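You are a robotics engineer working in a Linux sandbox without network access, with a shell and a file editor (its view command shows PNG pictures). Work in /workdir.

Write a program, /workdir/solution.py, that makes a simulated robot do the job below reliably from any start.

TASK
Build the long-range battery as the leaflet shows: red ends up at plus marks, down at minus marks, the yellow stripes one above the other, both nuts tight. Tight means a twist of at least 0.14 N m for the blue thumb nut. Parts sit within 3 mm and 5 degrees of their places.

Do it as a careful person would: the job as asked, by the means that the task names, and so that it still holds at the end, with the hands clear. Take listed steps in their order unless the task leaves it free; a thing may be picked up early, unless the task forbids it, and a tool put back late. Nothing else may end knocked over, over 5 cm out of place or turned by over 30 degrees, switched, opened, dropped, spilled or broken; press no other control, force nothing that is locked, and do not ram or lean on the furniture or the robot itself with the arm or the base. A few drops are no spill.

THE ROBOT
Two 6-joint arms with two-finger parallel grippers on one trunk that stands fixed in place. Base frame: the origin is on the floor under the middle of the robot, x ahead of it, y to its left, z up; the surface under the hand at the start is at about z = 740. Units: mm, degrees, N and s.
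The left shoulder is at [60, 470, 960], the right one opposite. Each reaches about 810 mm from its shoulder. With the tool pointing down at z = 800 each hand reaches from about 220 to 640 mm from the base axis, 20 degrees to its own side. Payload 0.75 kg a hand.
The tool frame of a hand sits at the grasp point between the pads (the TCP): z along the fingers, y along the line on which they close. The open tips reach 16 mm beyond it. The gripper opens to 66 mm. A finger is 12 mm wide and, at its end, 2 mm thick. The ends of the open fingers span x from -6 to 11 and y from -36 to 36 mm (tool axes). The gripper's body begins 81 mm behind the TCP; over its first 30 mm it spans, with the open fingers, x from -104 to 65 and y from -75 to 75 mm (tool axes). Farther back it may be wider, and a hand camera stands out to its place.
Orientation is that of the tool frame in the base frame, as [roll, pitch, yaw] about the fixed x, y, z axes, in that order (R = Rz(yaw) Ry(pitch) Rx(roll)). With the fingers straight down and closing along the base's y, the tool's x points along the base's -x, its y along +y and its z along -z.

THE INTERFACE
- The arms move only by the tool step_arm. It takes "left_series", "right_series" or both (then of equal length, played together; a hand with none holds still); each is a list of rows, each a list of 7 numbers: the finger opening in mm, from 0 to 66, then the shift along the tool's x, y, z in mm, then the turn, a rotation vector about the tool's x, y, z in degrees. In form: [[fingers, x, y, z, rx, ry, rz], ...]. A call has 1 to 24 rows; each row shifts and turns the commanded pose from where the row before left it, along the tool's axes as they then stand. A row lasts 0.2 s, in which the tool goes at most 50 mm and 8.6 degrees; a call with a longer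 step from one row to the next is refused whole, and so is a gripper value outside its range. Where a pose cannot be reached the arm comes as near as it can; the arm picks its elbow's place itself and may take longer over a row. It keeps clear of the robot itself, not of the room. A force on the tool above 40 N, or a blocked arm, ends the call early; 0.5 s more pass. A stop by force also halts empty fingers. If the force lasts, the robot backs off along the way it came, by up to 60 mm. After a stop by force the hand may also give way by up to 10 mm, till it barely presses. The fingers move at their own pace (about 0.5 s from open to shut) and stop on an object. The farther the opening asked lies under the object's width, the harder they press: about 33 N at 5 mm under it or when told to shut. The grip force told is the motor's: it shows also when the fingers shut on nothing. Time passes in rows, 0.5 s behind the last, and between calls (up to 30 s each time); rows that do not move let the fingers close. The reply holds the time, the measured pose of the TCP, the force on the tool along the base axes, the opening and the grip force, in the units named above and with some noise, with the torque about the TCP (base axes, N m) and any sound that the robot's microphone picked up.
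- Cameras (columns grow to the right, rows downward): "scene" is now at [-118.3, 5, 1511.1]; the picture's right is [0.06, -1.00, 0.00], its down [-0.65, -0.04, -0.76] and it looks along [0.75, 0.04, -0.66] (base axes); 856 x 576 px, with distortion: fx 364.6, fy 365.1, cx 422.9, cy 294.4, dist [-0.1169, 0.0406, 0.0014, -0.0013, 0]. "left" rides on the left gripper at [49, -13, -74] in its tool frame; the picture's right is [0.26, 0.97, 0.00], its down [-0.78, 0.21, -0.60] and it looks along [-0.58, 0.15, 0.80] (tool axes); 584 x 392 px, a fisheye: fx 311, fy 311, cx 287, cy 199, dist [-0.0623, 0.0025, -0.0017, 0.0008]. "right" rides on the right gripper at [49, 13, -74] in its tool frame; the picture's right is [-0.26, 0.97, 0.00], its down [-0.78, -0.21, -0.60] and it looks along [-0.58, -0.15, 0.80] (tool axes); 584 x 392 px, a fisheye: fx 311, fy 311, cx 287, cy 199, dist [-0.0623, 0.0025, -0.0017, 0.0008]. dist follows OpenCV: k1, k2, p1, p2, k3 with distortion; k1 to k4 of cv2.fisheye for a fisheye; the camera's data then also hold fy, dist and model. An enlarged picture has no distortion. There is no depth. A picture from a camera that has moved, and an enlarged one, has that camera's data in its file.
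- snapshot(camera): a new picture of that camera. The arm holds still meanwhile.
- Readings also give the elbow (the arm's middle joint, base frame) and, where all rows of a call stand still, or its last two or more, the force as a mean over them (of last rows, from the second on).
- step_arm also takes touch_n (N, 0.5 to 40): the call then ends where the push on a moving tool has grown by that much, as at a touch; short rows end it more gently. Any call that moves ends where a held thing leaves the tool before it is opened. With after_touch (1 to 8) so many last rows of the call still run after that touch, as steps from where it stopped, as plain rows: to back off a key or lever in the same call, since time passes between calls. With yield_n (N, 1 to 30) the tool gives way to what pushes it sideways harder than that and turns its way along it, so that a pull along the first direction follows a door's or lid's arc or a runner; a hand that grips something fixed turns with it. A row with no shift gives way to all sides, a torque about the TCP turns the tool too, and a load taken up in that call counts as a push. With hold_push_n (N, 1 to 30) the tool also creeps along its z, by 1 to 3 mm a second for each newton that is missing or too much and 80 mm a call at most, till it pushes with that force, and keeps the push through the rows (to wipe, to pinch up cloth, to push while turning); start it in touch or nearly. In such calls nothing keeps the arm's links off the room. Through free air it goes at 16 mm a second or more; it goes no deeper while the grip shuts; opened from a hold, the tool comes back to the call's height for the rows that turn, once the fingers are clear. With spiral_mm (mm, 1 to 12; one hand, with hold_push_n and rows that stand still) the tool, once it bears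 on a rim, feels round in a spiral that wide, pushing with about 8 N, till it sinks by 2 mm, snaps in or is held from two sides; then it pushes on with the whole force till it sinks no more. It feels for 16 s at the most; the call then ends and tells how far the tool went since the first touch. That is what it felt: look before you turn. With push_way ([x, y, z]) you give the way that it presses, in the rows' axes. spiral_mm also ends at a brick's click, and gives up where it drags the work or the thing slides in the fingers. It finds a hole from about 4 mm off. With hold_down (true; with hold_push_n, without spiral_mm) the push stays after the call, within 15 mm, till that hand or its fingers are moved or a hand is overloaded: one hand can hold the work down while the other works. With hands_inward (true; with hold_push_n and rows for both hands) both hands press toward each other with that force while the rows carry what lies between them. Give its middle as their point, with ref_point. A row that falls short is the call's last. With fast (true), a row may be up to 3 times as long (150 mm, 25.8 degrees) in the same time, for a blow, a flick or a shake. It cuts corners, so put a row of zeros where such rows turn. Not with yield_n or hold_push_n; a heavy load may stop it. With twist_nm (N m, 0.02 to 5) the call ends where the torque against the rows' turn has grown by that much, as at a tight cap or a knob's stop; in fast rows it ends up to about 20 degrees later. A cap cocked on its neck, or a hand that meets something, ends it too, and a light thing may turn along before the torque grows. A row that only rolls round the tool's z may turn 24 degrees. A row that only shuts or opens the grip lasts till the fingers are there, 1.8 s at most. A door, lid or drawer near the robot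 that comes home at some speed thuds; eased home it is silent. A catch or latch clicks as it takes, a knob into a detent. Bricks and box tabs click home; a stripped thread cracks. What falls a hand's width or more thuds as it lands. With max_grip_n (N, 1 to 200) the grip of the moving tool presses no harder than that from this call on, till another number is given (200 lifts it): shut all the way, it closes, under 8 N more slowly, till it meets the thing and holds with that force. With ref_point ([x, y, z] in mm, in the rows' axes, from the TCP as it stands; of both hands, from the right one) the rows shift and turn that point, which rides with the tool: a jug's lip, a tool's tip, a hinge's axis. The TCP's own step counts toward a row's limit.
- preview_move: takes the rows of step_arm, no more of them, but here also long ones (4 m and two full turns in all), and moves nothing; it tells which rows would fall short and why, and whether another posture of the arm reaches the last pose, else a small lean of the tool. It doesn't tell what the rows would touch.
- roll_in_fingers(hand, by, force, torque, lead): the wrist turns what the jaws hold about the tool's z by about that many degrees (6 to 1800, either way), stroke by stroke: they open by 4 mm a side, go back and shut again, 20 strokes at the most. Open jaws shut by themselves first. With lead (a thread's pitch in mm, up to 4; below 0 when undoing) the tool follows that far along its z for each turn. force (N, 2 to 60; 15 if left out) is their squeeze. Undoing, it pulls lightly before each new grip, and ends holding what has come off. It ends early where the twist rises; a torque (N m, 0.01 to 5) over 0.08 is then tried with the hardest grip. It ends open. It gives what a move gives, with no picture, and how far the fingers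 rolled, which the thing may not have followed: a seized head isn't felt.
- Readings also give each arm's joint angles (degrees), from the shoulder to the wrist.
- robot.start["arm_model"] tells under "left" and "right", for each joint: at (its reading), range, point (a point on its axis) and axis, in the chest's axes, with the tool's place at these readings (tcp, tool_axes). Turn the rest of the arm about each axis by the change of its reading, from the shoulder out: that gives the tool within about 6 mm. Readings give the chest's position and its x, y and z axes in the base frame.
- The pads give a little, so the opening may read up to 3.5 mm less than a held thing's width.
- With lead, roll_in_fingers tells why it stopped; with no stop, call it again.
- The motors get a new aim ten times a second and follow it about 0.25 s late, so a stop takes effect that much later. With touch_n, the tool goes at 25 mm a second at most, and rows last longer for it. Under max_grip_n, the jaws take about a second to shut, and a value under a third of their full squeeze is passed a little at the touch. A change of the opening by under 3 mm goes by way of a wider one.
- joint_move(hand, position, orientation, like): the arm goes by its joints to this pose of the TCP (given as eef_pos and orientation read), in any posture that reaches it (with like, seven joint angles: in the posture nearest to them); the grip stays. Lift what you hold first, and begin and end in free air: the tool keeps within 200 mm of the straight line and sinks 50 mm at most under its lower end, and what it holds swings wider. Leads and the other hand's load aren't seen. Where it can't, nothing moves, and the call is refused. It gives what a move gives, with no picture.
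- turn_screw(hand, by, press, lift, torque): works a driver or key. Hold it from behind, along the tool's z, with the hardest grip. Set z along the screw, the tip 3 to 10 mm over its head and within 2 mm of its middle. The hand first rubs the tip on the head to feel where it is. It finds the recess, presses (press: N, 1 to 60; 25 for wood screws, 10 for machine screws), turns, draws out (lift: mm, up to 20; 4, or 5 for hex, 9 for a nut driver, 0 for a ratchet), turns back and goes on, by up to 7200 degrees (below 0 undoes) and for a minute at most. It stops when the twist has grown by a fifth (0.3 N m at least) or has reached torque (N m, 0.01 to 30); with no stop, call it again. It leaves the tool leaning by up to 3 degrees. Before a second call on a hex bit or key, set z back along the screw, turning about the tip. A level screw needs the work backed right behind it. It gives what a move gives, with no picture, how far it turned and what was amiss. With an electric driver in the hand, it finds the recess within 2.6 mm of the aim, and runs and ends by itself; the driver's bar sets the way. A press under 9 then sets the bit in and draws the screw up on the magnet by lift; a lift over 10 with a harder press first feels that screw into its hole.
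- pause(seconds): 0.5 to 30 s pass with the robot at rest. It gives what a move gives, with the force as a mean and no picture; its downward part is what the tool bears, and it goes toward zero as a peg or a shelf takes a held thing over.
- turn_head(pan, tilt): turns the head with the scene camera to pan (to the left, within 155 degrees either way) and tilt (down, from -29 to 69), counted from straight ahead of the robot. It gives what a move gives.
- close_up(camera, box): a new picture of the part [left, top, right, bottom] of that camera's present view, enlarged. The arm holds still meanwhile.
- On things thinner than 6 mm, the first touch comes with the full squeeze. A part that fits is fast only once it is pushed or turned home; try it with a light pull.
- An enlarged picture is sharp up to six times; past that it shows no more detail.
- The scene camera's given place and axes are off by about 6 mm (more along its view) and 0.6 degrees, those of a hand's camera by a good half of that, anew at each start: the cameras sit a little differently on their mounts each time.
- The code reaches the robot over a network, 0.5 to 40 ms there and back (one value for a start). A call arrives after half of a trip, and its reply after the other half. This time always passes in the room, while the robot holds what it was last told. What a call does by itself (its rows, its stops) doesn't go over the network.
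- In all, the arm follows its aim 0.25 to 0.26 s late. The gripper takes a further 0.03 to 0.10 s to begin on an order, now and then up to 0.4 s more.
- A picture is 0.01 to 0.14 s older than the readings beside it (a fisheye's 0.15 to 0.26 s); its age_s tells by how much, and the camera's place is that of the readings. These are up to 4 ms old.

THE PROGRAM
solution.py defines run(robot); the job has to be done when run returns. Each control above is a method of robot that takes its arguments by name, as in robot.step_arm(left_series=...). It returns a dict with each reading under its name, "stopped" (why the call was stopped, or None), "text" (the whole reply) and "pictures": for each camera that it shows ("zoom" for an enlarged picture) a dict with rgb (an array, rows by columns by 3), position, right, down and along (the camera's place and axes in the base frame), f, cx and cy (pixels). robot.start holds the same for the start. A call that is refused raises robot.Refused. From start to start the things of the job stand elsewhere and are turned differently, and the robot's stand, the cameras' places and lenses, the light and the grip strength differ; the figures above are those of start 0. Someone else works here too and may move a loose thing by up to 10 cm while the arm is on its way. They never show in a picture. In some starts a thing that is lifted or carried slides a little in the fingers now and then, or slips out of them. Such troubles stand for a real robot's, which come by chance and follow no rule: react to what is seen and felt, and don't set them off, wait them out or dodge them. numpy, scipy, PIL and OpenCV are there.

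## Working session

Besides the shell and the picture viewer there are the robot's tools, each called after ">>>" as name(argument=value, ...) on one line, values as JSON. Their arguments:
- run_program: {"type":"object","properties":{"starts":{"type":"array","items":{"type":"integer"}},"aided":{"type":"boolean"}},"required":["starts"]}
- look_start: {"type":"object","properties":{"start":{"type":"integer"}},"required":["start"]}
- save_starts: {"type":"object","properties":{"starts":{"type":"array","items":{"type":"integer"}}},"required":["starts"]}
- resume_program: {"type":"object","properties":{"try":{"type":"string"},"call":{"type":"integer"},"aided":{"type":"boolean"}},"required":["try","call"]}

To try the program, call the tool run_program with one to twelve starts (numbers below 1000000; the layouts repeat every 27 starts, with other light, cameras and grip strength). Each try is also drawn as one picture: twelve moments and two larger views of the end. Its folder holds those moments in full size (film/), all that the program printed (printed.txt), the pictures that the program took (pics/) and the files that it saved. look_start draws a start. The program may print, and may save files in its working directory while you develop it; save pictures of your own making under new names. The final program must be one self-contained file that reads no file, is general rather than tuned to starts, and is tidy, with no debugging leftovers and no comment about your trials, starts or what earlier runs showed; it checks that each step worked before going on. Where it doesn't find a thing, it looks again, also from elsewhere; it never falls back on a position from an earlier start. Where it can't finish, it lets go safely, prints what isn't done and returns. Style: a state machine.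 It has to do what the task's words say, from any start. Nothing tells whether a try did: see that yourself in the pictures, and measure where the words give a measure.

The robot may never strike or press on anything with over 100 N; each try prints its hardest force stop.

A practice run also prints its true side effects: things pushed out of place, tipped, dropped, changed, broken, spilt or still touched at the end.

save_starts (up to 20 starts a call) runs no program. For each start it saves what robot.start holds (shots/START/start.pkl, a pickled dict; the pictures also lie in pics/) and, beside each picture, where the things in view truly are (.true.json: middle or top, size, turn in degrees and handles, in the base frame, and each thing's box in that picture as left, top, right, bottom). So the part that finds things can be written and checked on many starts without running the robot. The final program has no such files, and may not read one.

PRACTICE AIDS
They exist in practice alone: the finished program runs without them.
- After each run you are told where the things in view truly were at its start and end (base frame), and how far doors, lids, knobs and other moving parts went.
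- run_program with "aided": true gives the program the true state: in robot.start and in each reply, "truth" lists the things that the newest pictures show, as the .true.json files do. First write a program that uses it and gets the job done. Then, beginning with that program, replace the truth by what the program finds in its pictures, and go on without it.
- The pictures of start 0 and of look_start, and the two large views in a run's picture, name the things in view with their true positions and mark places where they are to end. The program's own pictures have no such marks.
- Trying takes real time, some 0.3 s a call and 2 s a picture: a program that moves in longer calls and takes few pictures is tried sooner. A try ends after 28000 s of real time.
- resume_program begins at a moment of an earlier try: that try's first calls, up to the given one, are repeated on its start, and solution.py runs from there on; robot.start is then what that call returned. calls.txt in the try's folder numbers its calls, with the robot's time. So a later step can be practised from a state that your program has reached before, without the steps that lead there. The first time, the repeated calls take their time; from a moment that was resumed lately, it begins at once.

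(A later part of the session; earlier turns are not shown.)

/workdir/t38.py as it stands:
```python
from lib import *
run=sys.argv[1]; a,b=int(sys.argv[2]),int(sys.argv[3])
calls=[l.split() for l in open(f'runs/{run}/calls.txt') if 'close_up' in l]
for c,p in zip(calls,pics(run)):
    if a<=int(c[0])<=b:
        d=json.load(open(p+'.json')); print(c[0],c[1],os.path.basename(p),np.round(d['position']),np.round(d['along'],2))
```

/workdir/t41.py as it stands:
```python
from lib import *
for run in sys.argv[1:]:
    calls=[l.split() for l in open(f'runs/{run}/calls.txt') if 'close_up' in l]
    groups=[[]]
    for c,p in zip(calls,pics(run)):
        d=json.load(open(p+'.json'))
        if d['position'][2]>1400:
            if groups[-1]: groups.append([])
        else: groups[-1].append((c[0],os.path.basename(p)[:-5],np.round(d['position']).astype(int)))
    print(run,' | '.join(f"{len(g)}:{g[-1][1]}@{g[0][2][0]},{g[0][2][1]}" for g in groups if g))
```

>>> run_program(starts=[58,38,39,40,41,42,43,44,45,46,47,48])

```text
start 58: the program ran to its end; ended at 1145 s after 838 calls; force stops 0; side effects: none; picture: runs/054_start58/film.png
truly, at the start (base frame, mm): cell holder middle [580.0, 89.0, 784.0], turned -74.0 degrees; teal cell middle [377.0, -204.0, 775.0], turned 84.0 degrees; teal cell middle [432.0, -103.0, 780.0], turned -115.0 degrees; teal cell middle [471.0, 124.0, 775.0], turned -74.0 degrees; teal cell middle [468.0, -27.0, 780.0], turned -115.0 degrees; teal cell middle [452.0, 546.0, 775.0], turned -166.0 degrees; teal cell middle [349.0, 163.0, 780.0], turned -121.0 degrees; contact lid middle [569.0, 357.0, 751.0], turned -129.0 degrees; blue thumb nut middle [619.0, -108.0, 747.0], turned 96.0 degrees; blue thumb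 nut middle [357.0, -285.0, 747.0], turned 106.0 degrees; cell rack middle [371.0, 199.0, 750.0], turned -121.0 degrees; cell rack middle [450.0, -65.0, 750.0], turned -115.0 degrees
truly, at the end (base frame, mm): cell holder middle [312.0, -17.0, 784.0], turned -104.0 degrees; teal cell middle [327.0, -46.0, 779.0], turned 85.0 degrees; teal cell middle [285.0, -35.0, 779.0], turned -91.0 degrees; teal cell middle [291.0, -11.0, 779.0], turned -102.0 degrees; teal cell middle [297.0, 13.0, 779.0], turned -73.0 degrees; teal cell middle [339.0, 2.0, 779.0], turned 120.0 degrees; teal cell middle [333.0, -22.0, 779.0], turned -180.0 degrees; contact lid middle [312.0, -16.0, 825.0], turned -104.0 degrees; blue thumb nut middle [333.0, 29.0, 827.0], turned 43.0 degrees; blue thumb nut middle [309.0, -66.0, 827.0], turned -24.0 degrees; flight stack plate middle [403.0, -698.0, 751.0], turned -87.0 degrees; blue motor arm middle [405.0, -781.0, 760.0], turned 4.0 degrees; cell rack middle [370.0, 199.0, 750.0], turned -121.0 degrees; red motor arm middle [400.0, -853.0, 760.0], turned 2.0 degrees
red-up cell built in
red-up cell built in
red-up cell built in
red-down cell built in
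red-down cell built in
red-down cell built in
lid built in
nut built in
nut run down by 2049 degrees
nut built in
nut run down by 2049 degrees
nut tightened with up to 0.21 N m
nut tightened with up to 0.24 N m
the battery is built

start 38: the program ran to its end; ended at 1261 s after 976 calls; force stops 0; side effects: none; picture: runs/054_start38/film.png
truly, at the start (base frame, mm): cell holder middle [367.0, -177.0, 784.0], turned 64.0 degrees; teal cell middle [381.0, -292.0, 775.0], turned 87.0 degrees; teal cell middle [516.0, -40.0, 780.0], turned -82.0 degrees; teal cell middle [537.0, 252.0, 775.0], turned -132.0 degrees; teal cell middle [504.0, 44.0, 780.0], turned -82.0 degrees; teal cell middle [462.0, 174.0, 775.0], turned -30.0 degrees; teal cell middle [343.0, 93.0, 780.0], turned -100.0 degrees; contact lid middle [572.0, 426.0, 751.0], turned -148.0 degrees; blue thumb nut middle [488.0, -231.0, 747.0], turned -23.0 degrees; blue thumb nut middle [560.0, -278.0, 747.0], turned -14.0 degrees; cell rack middle [350.0, 134.0, 750.0], turned -100.0 degrees; cell rack middle [510.0, 2.0, 750.0], turned -82.0 degrees; leaflet middle [771.0, 92.0, 873.0], turned -89.0 degrees
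truly, at the end (base frame, mm): cell holder middle [330.0, -5.0, 784.0], turned 154.0 degrees; teal cell middle [343.0, -36.0, 779.0], turned 61.0 degrees; teal cell middle [321.0, -25.0, 779.0], turned -145.0 degrees; teal cell middle [340.0, 15.0, 779.0], turned 158.0 degrees; teal cell middle [363.0, 3.0, 779.0], turned -71.0 degrees; teal cell middle [298.0, -14.0, 779.0], turned -57.0 degrees; teal cell middle [318.0, 26.0, 779.0], turned -71.0 degrees; contact lid middle [330.0, -5.0, 825.0], turned 154.0 degrees; blue thumb nut middle [282.0, 8.0, 827.0], turned -178.0 degrees; blue thumb nut middle [370.0, -35.0, 827.0], turned 9.0 degrees; flight stack plate middle [403.0, -698.0, 751.0], turned -87.0 degrees; blue motor arm middle [405.0, -781.0, 760.0], turned 4.0 degrees; cell rack middle [350.0, 135.0, 750.0], turned -101.0 degrees; red motor arm middle [400.0, -853.0, 760.0], turned 2.0 degrees
red-up cell built in
red-up cell built in
red-up cell built in
red-down cell built in
red-down cell built in
red-down cell built in
lid built in
nut built in
nut run down by 2049 degrees
nut built in
nut run down by 2049 degrees
nut tightened with up to 0.27 N m
nut tightened with up to 0.23 N m
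the battery is built

start 39: the program ran to its end; ended at 1115 s after 810 calls; force stops 0; side effects: none; picture: runs/054_start39/film.png
truly, at the start (base frame, mm): cell holder middle [513.0, 6.0, 784.0], turned 49.0 degrees; teal cell middle [590.0, -200.0, 775.0], turned -80.0 degrees; teal cell middle [356.0, -138.0, 780.0], turned -97.0 degrees; teal cell middle [557.0, 121.0, 775.0], turned 147.0 degrees; teal cell middle [366.0, -55.0, 780.0], turned -97.0 degrees; teal cell middle [392.0, 34.0, 775.0], turned -168.0 degrees; teal cell middle [437.0, 164.0, 780.0], turned -62.0 degrees; contact lid middle [546.0, 376.0, 751.0], turned 92.0 degrees; blue thumb nut middle [478.0, -190.0, 747.0], turned -157.0 degrees; blue thumb nut middle [588.0, -344.0, 747.0], turned -122.0 degrees; cell rack middle [418.0, 201.0, 750.0], turned -62.0 degrees; cell rack middle [361.0, -96.0, 750.0], turned -97.0 degrees; leaflet middle [768.0, 146.0, 873.0], turned -80.0 degrees
truly, at the end (base frame, mm): cell holder middle [267.0, 7.0, 784.0], turned 77.0 degrees; teal cell middle [252.0, 36.0, 779.0], turned -47.0 degrees; teal cell middle [294.0, 26.0, 779.0], turned -57.0 degrees; teal cell middle [240.0, -13.0, 779.0], turned 90.0 degrees; teal cell middle [283.0, -22.0, 779.0], turned -72.0 degrees; teal cell middle [289.0, 2.0, 779.0], turned 179.0 degrees; teal cell middle [246.0, 12.0, 779.0], turned -116.0 degrees; contact lid middle [267.0, 7.0, 825.0], turned 77.0 degrees; blue thumb nut middle [247.0, -39.0, 827.0], turned -41.0 degrees; blue thumb nut middle [270.0, 57.0, 827.0], turned -4.0 degrees; flight stack plate middle [403.0, -748.0, 751.0], turned -87.0 degrees; cell rack middle [417.0, 201.0, 750.0], turned -62.0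 degrees; blue motor arm middle [405.0, -831.0, 760.0], turned 4.0 degrees
red-up cell built in
red-up cell built in
red-up cell built in
red-down cell built in
red-down cell built in
red-down cell built in
lid built in
nut built in
nut run down by 2049 degrees
nut built in
nut run down by 2049 degrees
nut tightened with up to 0.24 N m
nut tightened with up to 0.26 N m
the battery is built

start 40: the program ran to its end; ended at 1222 s after 896 calls; force stops 0; side effects: none; picture: runs/054_start40/film.png
truly, at the start (base frame, mm): cell holder middle [447.0, -15.0, 784.0], turned 101.0 degrees; teal cell middle [645.0, 81.0, 775.0], turned 59.0 degrees; teal cell middle [581.0, -200.0, 780.0], turned -70.0 degrees; teal cell middle [399.0, 246.0, 775.0], turned -161.0 degrees; teal cell middle [552.0, -122.0, 780.0], turned -70.0 degrees; teal cell middle [622.0, 157.0, 775.0], turned -5.0 degrees; teal cell middle [461.0, 152.0, 780.0], turned -100.0 degrees; contact lid middle [638.0, 370.0, 751.0], turned -64.0 degrees; blue thumb nut middle [458.0, -226.0, 747.0], turned 120.0 degrees; blue thumb nut middle [363.0, -283.0, 747.0], turned -102.0 degrees; cell rack middle [468.0, 193.0, 750.0], turned -100.0 degrees; cell rack middle [566.0, -161.0, 750.0], turned -70.0 degrees
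truly, at the end (base frame, mm): cell holder middle [338.0, -65.0, 784.0], turned 149.0 degrees; teal cell middle [305.0, -71.0, 779.0], turned 27.0 degrees; teal cell middle [327.0, -83.0, 779.0], turned -136.0 degrees; teal cell middle [349.0, -46.0, 779.0], turned 155.0 degrees; teal cell middle [371.0, -59.0, 779.0], turned -151.0 degrees; teal cell middle [348.0, -96.0, 779.0], turned -35.0 degrees; teal cell middle [328.0, -33.0, 779.0], turned -90.0 degrees; contact lid middle [338.0, -64.0, 825.0], turned 149.0 degrees; blue thumb nut middle [375.0, -98.0, 827.0], turned 173.0 degrees; blue thumb nut middle [291.0, -47.0, 827.0], turned 133.0 degrees; flight stack plate middle [453.0, -748.0, 751.0], turned -87.0 degrees; cell rack middle [467.0, 194.0, 750.0], turned -101.0 degrees; blue motor arm middle [455.0, -831.0, 760.0], turned 4.0 degrees
red-up cell built in
red-up cell built in
fetch: the fingers did not get round the red-up cell
insert: the red-up cell rests 11 mm off its seat
red-up cell built in
red-down cell built in
red-down cell built in
red-down cell built in
lid built in
nut built in
nut run down by 2049 degrees
nut built in
nut run down by 2049 degrees
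nut tightened with up to 0.22 N m
nut tightened with up to 0.27 N m
the battery is built

start 41: the program ran to its end; ended at 1150 s after 826 calls; force stops 0; side effects: none; picture: runs/054_start41/film.png
truly, at the start (base frame, mm): cell holder middle [434.0, -22.0, 784.0], turned -148.0 degrees; teal cell middle [438.0, 103.0, 775.0], turned -83.0 degrees; teal cell middle [489.0, -221.0, 780.0], turned -76.0 degrees; teal cell middle [371.0, 185.0, 775.0], turned 94.0 degrees; teal cell middle [469.0, -139.0, 780.0], turned -76.0 degrees; teal cell middle [496.0, 109.0, 775.0], turned 40.0 degrees; teal cell middle [410.0, 190.0, 780.0], turned -75.0 degrees; contact lid middle [325.0, 401.0, 751.0], turned -62.0 degrees; blue thumb nut middle [266.0, -101.0, 747.0], turned 21.0 degrees; blue thumb nut middle [384.0, -225.0, 747.0], turned -43.0 degrees; cell rack middle [399.0, 230.0, 750.0], turned -75.0 degrees; cell rack middle [479.0, -180.0, 750.0], turned -76.0 degrees; leaflet middle [678.0, -18.0, 873.0], turned -77.0 degrees
truly, at the end (base frame, mm): cell holder middle [336.0, -41.0, 784.0], turned -47.0 degrees; teal cell middle [369.0, -43.0, 779.0], turned -101.0 degrees; teal cell middle [303.0, -38.0, 779.0], turned -137.0 degrees; teal cell middle [335.0, -8.0, 779.0], turned 62.0 degrees; teal cell middle [337.0, -73.0, 779.0], turned 29.0 degrees; teal cell middle [319.0, -56.0, 779.0], turned -36.0 degrees; teal cell middle [352.0, -26.0, 779.0], turned -84.0 degrees; contact lid middle [336.0, -40.0, 825.0], turned -46.0 degrees; blue thumb nut middle [376.0, -70.0, 827.0], turned -56.0 degrees; blue thumb nut middle [309.0, 1.0, 827.0], turned 90.0 degrees; flight stack plate middle [403.0, -748.0, 751.0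], turned -87.0 degrees; cell rack middle [398.0, 230.0, 750.0], turned -75.0 degrees; blue motor arm middle [405.0, -831.0, 760.0], turned 4.0 degrees; cell rack middle [477.0, -181.0, 750.0], turned -76.0 degrees
red-up cell built in
carry: stopped in row 1 (left hand): the held thing left the tool; the commanded pose is now the measured one
red-up cell built in
red-up cell built in
red-down cell built in
red-down cell built in
red-down cell built in
lid built in
nut built in
nut run down by 2049 degrees
nut built in
nut run down by 2049 degrees
nut tightened with up to 0.26 N m
nut tightened with up to 0.26 N m
the battery is built

start 42: the program ran to its end; ended at 1277 s after 970 calls; force stops 0; side effects: none; picture: runs/054_start42/film.png
truly, at the start (base frame, mm): cell holder middle [599.0, 7.0, 784.0], turned 42.0 degrees; teal cell middle [515.0, 155.0, 775.0], turned -14.0 degrees; teal cell middle [393.0, -160.0, 780.0], turned -92.0 degrees; teal cell middle [610.0, 172.0, 775.0], turned -156.0 degrees; teal cell middle [396.0, -76.0, 780.0], turned -92.0 degrees; teal cell middle [487.0, 89.0, 775.0], turned 7.0 degrees; teal cell middle [366.0, 183.0, 780.0], turned -92.0 degrees; contact lid middle [583.0, 408.0, 751.0], turned 5.0 degrees; blue thumb nut middle [582.0, -151.0, 747.0], turned -87.0 degrees; blue thumb nut middle [506.0, -170.0, 747.0], turned 155.0 degrees; cell rack middle [368.0, 225.0, 750.0], turned -92.0 degrees; cell rack middle [394.0, -118.0, 750.0], turned -92.0 degrees
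truly, at the end (base frame, mm): cell holder middle [305.0, 52.0, 784.0], turned 50.0 degrees; teal cell middle [304.0, 86.0, 779.0], turned -113.0 degrees; teal cell middle [306.0, 19.0, 779.0], turned -85.0 degrees; teal cell middle [322.0, 39.0, 779.0], turned 134.0 degrees; teal cell middle [288.0, 66.0, 779.0], turned -85.0 degrees; teal cell middle [272.0, 47.0, 779.0], turned -31.0 degrees; teal cell middle [338.0, 57.0, 779.0], turned -175.0 degrees; contact lid middle [305.0, 53.0, 825.0], turned 50.0 degrees; blue thumb nut middle [330.0, 96.0, 826.0], turned -123.0 degrees; blue thumb nut middle [267.0, 21.0, 827.0], turned 79.0 degrees; flight stack plate middle [403.0, -698.0, 751.0], turned -87.0 degrees; cell rack middle [367.0, 226.0, 750.0], turned -93.0 degrees; blue motor arm middle [405.0, -781.0, 760.0], turned 4.0 degrees; red motor arm middle [400.0, -853.0, 760.0], turned 2.0 degrees
red-up cell built in
red-up cell built in
red-up cell built in
red-down cell built in
red-down cell built in
red-down cell built in
lid built in
nut built in
nut run down by 2049 degrees
nut built in
nut run down by 2049 degrees
nut tightened with up to 0.24 N m
nut tightened with up to 0.24 N m
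the battery is built

start 43: the program ran to its end; ended at 531 s after 293 calls; force stops 0; side effects: none; picture: runs/054_start43/film.png
truly, at the start (base frame, mm): cell holder middle [575.0, -76.0, 784.0], turned 134.0 degrees; teal cell middle [412.0, -119.0, 775.0], turned 17.0 degrees; teal cell middle [418.0, -37.0, 780.0], turned -84.0 degrees; teal cell middle [651.0, 339.0, 775.0], turned 12.0 degrees; teal cell middle [409.0, 47.0, 780.0], turned -84.0 degrees; teal cell middle [596.0, 151.0, 775.0], turned 144.0 degrees; teal cell middle [464.0, 142.0, 780.0], turned -123.0 degrees; contact lid middle [408.0, 500.0, 751.0], turned -55.0 degrees; blue thumb nut middle [476.0, -187.0, 747.0], turned -117.0 degrees; blue thumb nut middle [575.0, -205.0, 747.0], turned 6.0 degrees; cell rack middle [413.0, 5.0, 750.0], turned -84.0 degrees; cell rack middle [487.0, 178.0, 750.0], turned -123.0 degrees
truly, at the end (base frame, mm): cell holder middle [298.0, -42.0, 784.0], turned 91.0 degrees; teal cell middle [276.0, -18.0, 779.0], turned 32.0 degrees; teal cell middle [418.0, -37.0, 780.0], turned -84.0 degrees; teal cell middle [655.0, 380.0, 751.0], turned -7.0 degrees; teal cell middle [409.0, 47.0, 780.0], turned -84.0 degrees; teal cell middle [320.0, -42.0, 779.0], turned 112.0 degrees; teal cell middle [464.0, 142.0, 780.0], turned -123.0 degrees; contact lid middle [408.0, 500.0, 751.0], turned -55.0 degrees; blue thumb nut middle [476.0, -187.0, 747.0], turned -117.0 degrees; blue thumb nut middle [575.0, -205.0, 747.0], turned 6.0 degrees; flight stack plate middle [453.0, -648.0, 751.0], turned -87.0 degrees; blue motor arm middle [455.0, -731.0, 760.0], turned 4.0 degrees; red motor arm middle [450.0, -803.0, 760.0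], turned 2.0 degrees; cell rack middle [487.0, 178.0, 750.0], turned -123.0 degrees
red-up cell built in
carry: stopped in row 1 (left hand): the held thing left the tool; the commanded pose is now the measured one
red-up cell built in
choose: there is no way to build the red-up cell in
choose: there is no way to build the red-up cell in
choose: there is no way to build the red-up cell in
choose: there is no way to build the red-up cell in
choose: there is no way to build the red-up cell in
choose: there is no way to build the red-up cell in
choose: there is no way to build the red-up cell in
choose: there is no way to build the red-up cell in
choose: there is no way to build the red-up cell in
choose: there is no way to build the red-up cell in
choose: there is no way to build the red-up cell in
choose: there is no way to build the red-up cell in
not done: building a red-up cell in, building a red-down cell in, building a red-down cell in, building a red-down cell in, building a lid in, building a nut in, building a nut in, tightening the nuts

start 44: the program ran to its end; ended at 1382 s after 1018 calls; force stops 0; side effects: none; picture: runs/054_start44/film.png
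truly, at the start (base frame, mm): cell holder middle [475.0, 62.0, 784.0], turned 15.0 degrees; teal cell middle [521.0, 171.0, 775.0], turned 1.0 degrees; teal cell middle [473.0, -123.0, 780.0], turned -54.0 degrees; teal cell middle [541.0, -117.0, 775.0], turned -52.0 degrees; teal cell middle [424.0, -55.0, 780.0], turned -54.0 degrees; teal cell middle [626.0, 54.0, 775.0], turned -106.0 degrees; teal cell middle [451.0, 197.0, 780.0], turned -68.0 degrees; contact lid middle [482.0, 401.0, 751.0], turned -136.0 degrees; blue thumb nut middle [476.0, -284.0, 747.0], turned -123.0 degrees; blue thumb nut middle [584.0, -290.0, 747.0], turned -60.0 degrees; cell rack middle [435.0, 235.0, 750.0], turned -68.0 degrees; cell rack middle [449.0, -89.0, 750.0], turned -54.0 degrees
truly, at the end (base frame, mm): cell holder middle [291.0, -58.0, 784.0], turned 67.0 degrees; teal cell middle [261.0, -73.0, 779.0], turned -64.0 degrees; teal cell middle [302.0, -90.0, 779.0], turned -22.0 degrees; teal cell middle [280.0, -27.0, 779.0], turned 0.0 degrees; teal cell middle [321.0, -44.0, 779.0], turned -22.0 degrees; teal cell middle [311.0, -67.0, 779.0], turned 141.0 degrees; teal cell middle [270.0, -50.0, 779.0], turned -141.0 degrees; contact lid middle [291.0, -58.0, 825.0], turned 68.0 degrees; blue thumb nut middle [264.0, -100.0, 827.0], turned 102.0 degrees; blue thumb nut middle [301.0, -9.0, 827.0], turned 10.0 degrees; flight stack plate middle [453.0, -698.0, 751.0], turned -87.0 degrees; cell rack middle [435.0, 236.0, 750.0], turned -68.0 degrees; blue motor arm middle [455.0, -781.0, 760.0], turned 4.0 degrees
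red-up cell built in
calibrate: the holder is not where it was
calibrate: the holder is not where it was
red-up cell built in
fetch: the fingers did not get round the red-up cell
red-up cell built in
red-down cell built in
red-down cell built in
red-down cell built in
fetch: the lid is not where it was
lid built in
nut built in
nut run down by 2049 degrees
nut built in
nut run down by 2049 degrees
tighten: the holder is not where it was
nut tightened with up to 0.25 N m
nut tightened with up to 0.26 N m
the battery is built

start 45: the program ran to its end; ended at 1085 s after 754 calls; force stops 0; side effects: none; picture: runs/054_start45/film.png
truly, at the start (base frame, mm): cell holder middle [507.0, -44.0, 784.0], turned 105.0 degrees; teal cell middle [606.0, 234.0, 775.0], turned 148.0 degrees; teal cell middle [432.0, 98.0, 780.0], turned -114.0 degrees; teal cell middle [550.0, 291.0, 775.0], turned -134.0 degrees; teal cell middle [466.0, 174.0, 780.0], turned -114.0 degrees; teal cell middle [535.0, 155.0, 775.0], turned -179.0 degrees; teal cell middle [397.0, 279.0, 780.0], turned -109.0 degrees; contact lid middle [599.0, 493.0, 751.0], turned 96.0 degrees; blue thumb nut middle [479.0, -158.0, 747.0], turned -137.0 degrees; blue thumb nut middle [568.0, -256.0, 747.0], turned -53.0 degrees; cell rack middle [449.0, 136.0, 750.0], turned -114.0 degrees; cell rack middle [411.0, 319.0, 750.0], turned -109.0 degrees; leaflet middle [789.0, 190.0, 873.0], turned -90.0 degrees
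truly, at the end (base frame, mm): cell holder middle [299.0, -35.0, 784.0], turned 70.0 degrees; teal cell middle [270.0, -51.0, 779.0], turned 53.0 degrees; teal cell middle [329.0, -19.0, 779.0], turned -170.0 degrees; teal cell middle [287.0, -4.0, 779.0], turned 116.0 degrees; teal cell middle [311.0, -66.0, 779.0], turned 175.0 degrees; teal cell middle [320.0, -42.0, 779.0], turned 130.0 degrees; teal cell middle [279.0, -27.0, 779.0], turned 175.0 degrees; contact lid middle [299.0, -35.0, 825.0], turned 70.0 degrees; blue thumb nut middle [308.0, 14.0, 827.0], turned 34.0 degrees; blue thumb nut middle [274.0, -78.0, 827.0], turned -10.0 degrees; flight stack plate middle [403.0, -598.0, 751.0], turned -87.0 degrees; cell rack middle [410.0, 319.0, 750.0], turned -110.0 degrees; blue motor arm middle [405.0, -681.0, 760.0], turned 4.0 degrees; red motor arm middle [400.0, -753.0, 760.0], turned 2.0 degrees; green camera mount middle [543.0, -724.0, 753.0], turned -94.0 degrees
red-up cell built in
red-up cell built in
red-up cell built in
red-down cell built in
red-down cell built in
red-down cell built in
lid built in
nut built in
nut run down by 2049 degrees
nut built in
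nut run down by 2049 degrees
nut tightened with up to 0.28 N m
nut tightened with up to 0.24 N m
the battery is built

start 46: the program ran to its end; ended at 1358 s after 1037 calls; force stops 0; side effects: none; picture: runs/054_start46/film.png
truly, at the start (base frame, mm): cell holder middle [575.0, -28.0, 784.0], turned -96.0 degrees; teal cell middle [489.0, -192.0, 775.0], turned 18.0 degrees; teal cell middle [407.0, -152.0, 780.0], turned -98.0 degrees; teal cell middle [391.0, 135.0, 775.0], turned -143.0 degrees; teal cell middle [419.0, -69.0, 780.0], turned -98.0 degrees; teal cell middle [476.0, 81.0, 775.0], turned -70.0 degrees; teal cell middle [591.0, 170.0, 780.0], turned -96.0 degrees; contact lid middle [419.0, 428.0, 751.0], turned -123.0 degrees; blue thumb nut middle [334.0, -79.0, 747.0], turned -159.0 degrees; blue thumb nut middle [620.0, -193.0, 747.0], turned -30.0 degrees; cell rack middle [413.0, -110.0, 750.0], turned -98.0 degrees; cell rack middle [595.0, 211.0, 750.0], turned -96.0 degrees
truly, at the end (base frame, mm): cell holder middle [314.0, 86.0, 784.0], turned -67.0 degrees; teal cell middle [294.0, 77.0, 779.0], turned -18.0 degrees; teal cell middle [284.0, 100.0, 779.0], turned 158.0 degrees; teal cell middle [325.0, 117.0, 779.0], turned -149.0 degrees; teal cell middle [304.0, 55.0, 779.0], turned 145.0 degrees; teal cell middle [344.0, 72.0, 779.0], turned -137.0 degrees; teal cell middle [334.0, 94.0, 779.0], turned -127.0 degrees; contact lid middle [314.0, 86.0, 825.0], turned -67.0 degrees; blue thumb nut middle [304.0, 135.0, 827.0], turned 22.0 degrees; blue thumb nut middle [341.0, 44.0, 827.0], turned 130.0 degrees; flight stack plate middle [403.0, -698.0, 751.0], turned -87.0 degrees; blue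 motor arm middle [405.0, -781.0, 760.0], turned 4.0 degrees; red motor arm middle [400.0, -853.0, 760.0], turned 2.0 degrees
red-up cell built in
red-up cell built in
red-up cell built in
red-down cell built in
red-down cell built in
red-down cell built in
lid built in
nut built in
nut run down by 2049 degrees
nut built in
nut run down by 2049 degrees
nut tightened with up to 0.18 N m
nut tightened with up to 0.19 N m
the battery is built

start 47: the program ran to its end; ended at 1200 s after 889 calls; force stops 0; side effects: none; picture: runs/054_start47/film.png
truly, at the start (base frame, mm): cell holder middle [575.0, 85.0, 784.0], turned -99.0 degrees; teal cell middle [628.0, -66.0, 775.0], turned -37.0 degrees; teal cell middle [372.0, -187.0, 780.0], turned -81.0 degrees; teal cell middle [464.0, -47.0, 775.0], turned -44.0 degrees; teal cell middle [359.0, -104.0, 780.0], turned -81.0 degrees; teal cell middle [601.0, 207.0, 775.0], turned 176.0 degrees; teal cell middle [364.0, 113.0, 780.0], turned -99.0 degrees; contact lid middle [600.0, 344.0, 751.0], turned 123.0 degrees; blue thumb nut middle [405.0, -262.0, 747.0], turned 73.0 degrees; blue thumb nut middle [480.0, -329.0, 747.0], turned 136.0 degrees; cell rack middle [365.0, -146.0, 750.0], turned -81.0 degrees; cell rack middle [370.0, 154.0, 750.0], turned -99.0 degrees
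truly, at the end (base frame, mm): cell holder middle [322.0, -23.0, 784.0], turned 150.0 degrees; teal cell middle [290.0, -30.0, 779.0], turned -129.0 degrees; teal cell middle [311.0, -42.0, 779.0], turned -151.0 degrees; teal cell middle [333.0, -55.0, 779.0], turned -58.0 degrees; teal cell middle [312.0, 8.0, 779.0], turned -30.0 degrees; teal cell middle [333.0, -4.0, 779.0], turned 117.0 degrees; teal cell middle [355.0, -16.0, 779.0], turned -75.0 degrees; contact lid middle [322.0, -23.0, 825.0], turned 150.0 degrees; blue thumb nut middle [360.0, -55.0, 827.0], turned 41.0 degrees; blue thumb nut middle [275.0, -7.0, 827.0], turned 15.0 degrees; flight stack plate middle [403.0, -748.0, 751.0], turned -87.0 degrees; cell rack middle [363.0, -152.0, 750.0], turned -79.0 degrees; cell rack middle [370.0, 155.0, 750.0], turned -99.0 degrees; blue motor arm middle [405.0, -831.0, 760.0], turned 4.0 degrees
red-up cell built in
red-up cell built in
red-up cell built in
red-down cell built in
red-down cell built in
fetch: the red-down cell is not where it was
search: no red-down cell is to be seen
red-down cell built in
lid built in
nut built in
nut run down by 2049 degrees
fetch: the nut is not where it was
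nut built in
nut run down by 2049 degrees
nut tightened with up to 0.23 N m
nut tightened with up to 0.23 N m
the battery is built

start 48: the program ran to its end; ended at 1306 s after 981 calls; force stops 0; side effects: none; picture: runs/054_start48/film.png
truly, at the start (base frame, mm): cell holder middle [575.0, 104.0, 784.0], turned -72.0 degrees; teal cell middle [400.0, -202.0, 775.0], turned -56.0 degrees; teal cell middle [390.0, -17.0, 780.0], turned -119.0 degrees; teal cell middle [498.0, -12.0, 775.0], turned -30.0 degrees; teal cell middle [431.0, 57.0, 780.0], turned -119.0 degrees; teal cell middle [545.0, 236.0, 775.0], turned 131.0 degrees; teal cell middle [364.0, 229.0, 780.0], turned -98.0 degrees; contact lid middle [515.0, 367.0, 751.0], turned 103.0 degrees; blue thumb nut middle [361.0, -291.0, 747.0], turned -92.0 degrees; blue thumb nut middle [313.0, -226.0, 747.0], turned -84.0 degrees; cell rack middle [370.0, 270.0, 750.0], turned -98.0 degrees; cell rack middle [411.0, 20.0, 750.0], turned -119.0 degrees; leaflet middle [794.0, 131.0, 873.0], turned -88.0 degrees
truly, at the end (base frame, mm): cell holder middle [312.0, -102.0, 784.0], turned -144.0 degrees; teal cell middle [305.0, -134.0, 779.0], turned -94.0 degrees; teal cell middle [279.0, -99.0, 779.0], turned -158.0 degrees; teal cell middle [345.0, -105.0, 779.0], turned 172.0 degrees; teal cell middle [319.0, -69.0, 779.0], turned 141.0 degrees; teal cell middle [299.0, -84.0, 779.0], turned 33.0 degrees; teal cell middle [325.0, -119.0, 779.0], turned -173.0 degrees; contact lid middle [312.0, -102.0, 825.0], turned -143.0 degrees; blue thumb nut middle [357.0, -80.0, 827.0], turned -29.0 degrees; blue thumb nut middle [278.0, -138.0, 827.0], turned 60.0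 degrees; flight stack plate middle [403.0, -698.0, 751.0], turned -87.0 degrees; cell rack middle [369.0, 271.0, 750.0], turned -98.0 degrees; blue motor arm middle [405.0, -781.0, 760.0], turned 4.0 degrees; red motor arm middle [400.0, -853.0, 760.0], turned 2.0 degrees
red-up cell built in
red-up cell built in
red-up cell built in
red-down cell built in
red-down cell built in
red-down cell built in
lid built in
nut built in
nut run down by 2050 degrees
nut built in
nut run down by 2049 degrees
nut tightened with up to 0.22 N m
nut tightened with up to 0.23 N m
the battery is built
```

View /workdir/runs/054_start43/film.png

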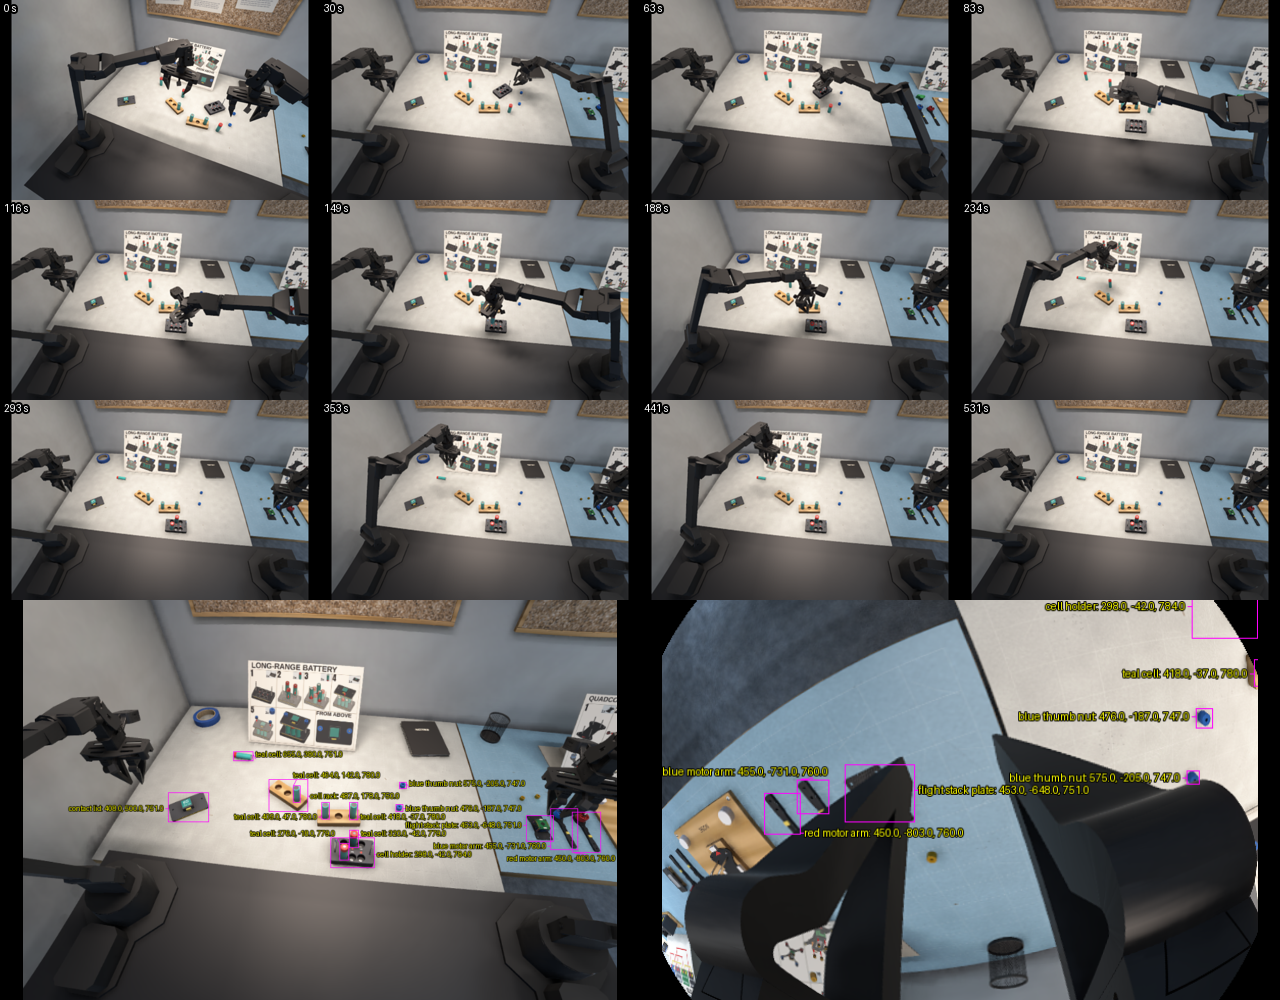

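```bash
cd /workdir; python3 t41.py 054_start43 054_start44 054_start47 054_start40 054_start41; python3 t38.py 054_start43 100 300 | cut -c1-90; cat t22.py | head -60
```

```text
054_start43 2:009@256,481 | 6:049@468,-147 | 10:116@252,-83 | 5:149@252,-4 | 10:217@530,178 | 1:230@485,264 | 1:240@485,264 | 1:250@486,263 | 1:260@486,263 | 1:270@487,263 | 1:280@485,264 | 1:289@486,264 | 1:299@487,263 | 1:309@485,263 | 1:319@486,263 | 1:329@486,262
054_start44 2:009@255,481 | 6:050@406,118 | 16:152@249,15 | 1:164@269,-94 | 1:176@268,-94 | 11:243@268,-95 | 2:256@551,102 | 9:308@415,-126 | 7:348@396,216 | 8:409@433,-146 | 7:448@376,-84 | 2:462@545,352 | 7:503@512,308 | 14:594@430,-298 | 12:678@539,-295 | 19:772@220,-136 | 53:992@207,-118 | 10:1057@440,67 | 1:1073@218,-178
054_start47 2:009@254,481 | 6:049@484,138 | 11:126@298,-54 | 11:208@290,41 | 7:247@553,-104 | 9:303@332,-208 | 8:354@317,148 | 1:364@329,-135 | 8:415@291,-52 | 7:459@373,-61 | 6:496@632,380 | 13:585@439,-330 | 2:601@362,-276 | 14:701@279,-293 | 23:815@323,87 | 26:931@274,-65 | 1:942@244,-133
054_start40 2:009@256,480 | 6:050@374,-67 | 18:176@285,32 | 8:227@545,169 | 2:240@568,120 | 14:324@417,-115 | 10:380@245,0 | 7:420@521,-214 | 8:461@492,-155 | 7:504@421,174 | 8:557@577,332 | 15:657@313,-289 | 17:767@292,-89 | 21:881@371,44 | 8:934@353,-167 | 1:949@269,54
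054_start41 2:009@256,480 | 6:050@367,-86 | 10:124@294,38 | 2:137@381,139 | 8:197@380,136 | 7:236@422,99 | 7:275@354,205 | 8:328@437,-212 | 8:370@418,-144 | 6:418@375,443 | 19:537@340,-246 | 17:652@304,-73 | 23:769@371,87 | 18:860@323,-150 | 1:876@258,73
101 168.1 121_zoom [-129.    8. 1495.] [ 0.61  0.06 -0.79]
102 168.2 122_zoom [-129.    8. 1495.] [ 0.61  0.06 -0.79]
107 177.4 128_zoom [252.  -4. 985.] [ 0.37 -0.47 -0.8 ]
110 182.6 131_zoom [158.  -3. 900.] [ 0.87 -0.16 -0.47]
114 190.9 136_zoom [373.  82. 901.] [-0.35 -0.86 -0.37]
122 207.4 145_zoom [587. 348. 972.] [ 0.79 -0.06 -0.61]
125 210.3 149_zoom [585. 344. 908.] [ 0.79 -0.05 -0.61]
136 226.4 161_zoom [-129.    8. 1495.] [ 0.61  0.06 -0.79]
137 226.4 162_zoom [-129.    8. 1495.] [ 0.61  0.06 -0.79]
141 234.8 167_zoom [530. 178. 961.] [ 0.81 -0.28 -0.51]
144 237.8 170_zoom [525. 176. 901.] [ 0.81 -0.28 -0.51]
152 250.2 179_zoom [268.  11. 988.] [ 0.56 -0.65 -0.51]
154 251.7 181_zoom [268.  11. 988.] [ 0.56 -0.65 -0.51]
157 254.3 184_zoom [271.  14. 950.] [ 0.57 -0.64 -0.52]
161 258.5 188_zoom [270.  12. 891.] [ 0.58 -0.64 -0.51]
169 266.8 197_zoom [270.  11. 892.] [ 0.58 -0.64 -0.5 ]
174 271.5 202_zoom [271.  12. 893.] [ 0.58 -0.63 -0.52]
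177 274.0 205_zoom [270.  13. 888.] [ 0.58 -0.64 -0.49]
188 286.8 217_zoom [270.  12. 909.] [ 0.58 -0.64 -0.5 ]
192 293.9 222_zoom [-129.    8. 1495.] [ 0.61  0.06 -0.79]
193 294.0 223_zoom [-129.    8. 1495.] [ 0.61  0.06 -0.79]
195 298.9 225_zoom [-129.    8. 1495.] [ 0.61  0.06 -0.79]
196 298.9 226_zoom [-129.    8. 1495.] [ 0.61  0.06 -0.79]
199 310.2 230_zoom [ 485.  264. 1060.] [ 0.6  -0.15 -0.79]
204 320.1 235_zoom [-129.    8. 1495.] [ 0.61  0.06 -0.79]
205 320.2 236_zoom [-129.    8. 1495.] [ 0.61  0.06 -0.79]
208 332.5 240_zoom [ 485.  264. 1058.] [ 0.59 -0.15 -0.79]
213 342.3 245_zoom [-129.    8. 1495.] [ 0.61  0.06 -0.79]
214 342.3 246_zoom [-129.    8. 1495.] [ 0.61  0.06 -0.79]
217 353.8 250_zoom [ 486.  263. 1058.] [ 0.59 -0.15 -0.79]
222 364.3 255_zoom [-129.    8. 1495.] [ 0.61  0.06 -0.79]
223 364.3 256_zoom [-129.    8. 1495.] [ 0.61  0.06 -0.79]
226 376.8 260_zoom [ 486.  263. 1057.] [ 0.59 -0.15 -0.79]
231 386.9 265_zoom [-129.    8. 1495.] [ 0.61  0.06 -0.79]
232 386.9 266_zoom [-129.    8. 1495.] [ 0.61  0.06 -0.79]
235 398.2 270_zoom [ 487.  263. 1056.] [ 0.59 -0.15 -0.79]
240 408.1 275_zoom [-129.    8. 1495.] [ 0.61  0.06 -0.79]
241 408.1 276_zoom [-129.    8. 1495.] [ 0.61  0.06 -0.79]
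244 419.3 280_zoom [ 485.  264. 1055.] [ 0.59 -0.15 -0.79]
249 429.1 285_zoom [-129.    8. 1495.] [ 0.61  0.06 -0.79]
250 429.1 286_zoom [-129.    8. 1495.] [ 0.61  0.06 -0.79]
253 440.0 289_zoom [ 486.  264. 1055.] [ 0.59 -0.15 -0.79]
258 449.7 295_zoom [-129.    8. 1495.] [ 0.61  0.06 -0.79]
259 449.7 296_zoom [-129.    8. 1495.] [ 0.61  0.06 -0.79]
262 460.5 299_zoom [ 487.  263. 1055.] [ 0.59 -0.15 -0.79]
267 470.7 305_zoom [-129.    8. 1495.] [ 0.61  0.06 -0.79]
268 470.8 306_zoom [-129.    8. 1495.] [ 0.61  0.06 -0.79]
271 481.4 309_zoom [ 485.  263. 1055.] [ 0.59 -0.15 -0.79]
276 491.3 315_zoom [-129.    8. 1495.] [ 0.61  0.06 -0.79]
277 491.3 316_zoom [-129.    8. 1495.] [ 0.61  0.06 -0.79]
280 501.8 319_zoom [ 486.  263. 1054.] [ 0.59 -0.15 -0.79]
285 511.0 324_zoom [-129.    8. 1495.] [ 0.61  0.06 -0.79]
286 511.1 325_zoom [-129.    8. 1495.] [ 0.61  0.06 -0.79]
289 521.6 329_zoom [ 486.  262. 1054.] [ 0.59 -0.15 -0.79]
from lib import *
import time
for f in sorted(glob.glob('runs/030_start[05]/s*_choose.pkl')):
    j=state(f); j.missed=[]; j.over_place=False
    if j.held is not None or j.screwing: continue
    t=time.time()
    try: r=j.choose()
    except Trouble as e: print(f,'T',e); continue
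    m=j.move
    print(f,r.__name__,m and (m.kind.name,m.arm.side,round(m.cost,1),m.place is not None),round(time.time()-t,1))
```

```bash
cd /workdir && cmp solution.py solution_054.py && wc -l solution.py src/*.py && ls runs | tail -20
```

```text
  1892 solution.py
    93 src/a_geom.py
   246 src/b_vision.py
   157 src/c_shapes.py
   212 src/d_scene.py
   298 src/e_arm.py
   238 src/f_plan.py
   648 src/g_job.py
  3784 total
052_start32
052_start33
052_start34
052_start35
052_start36
052_start37
052_start49
053_start4
054_start38
054_start39
054_start40
054_start41
054_start42
054_start43
054_start44
054_start45
054_start46
054_start47
054_start48
054_start58
```

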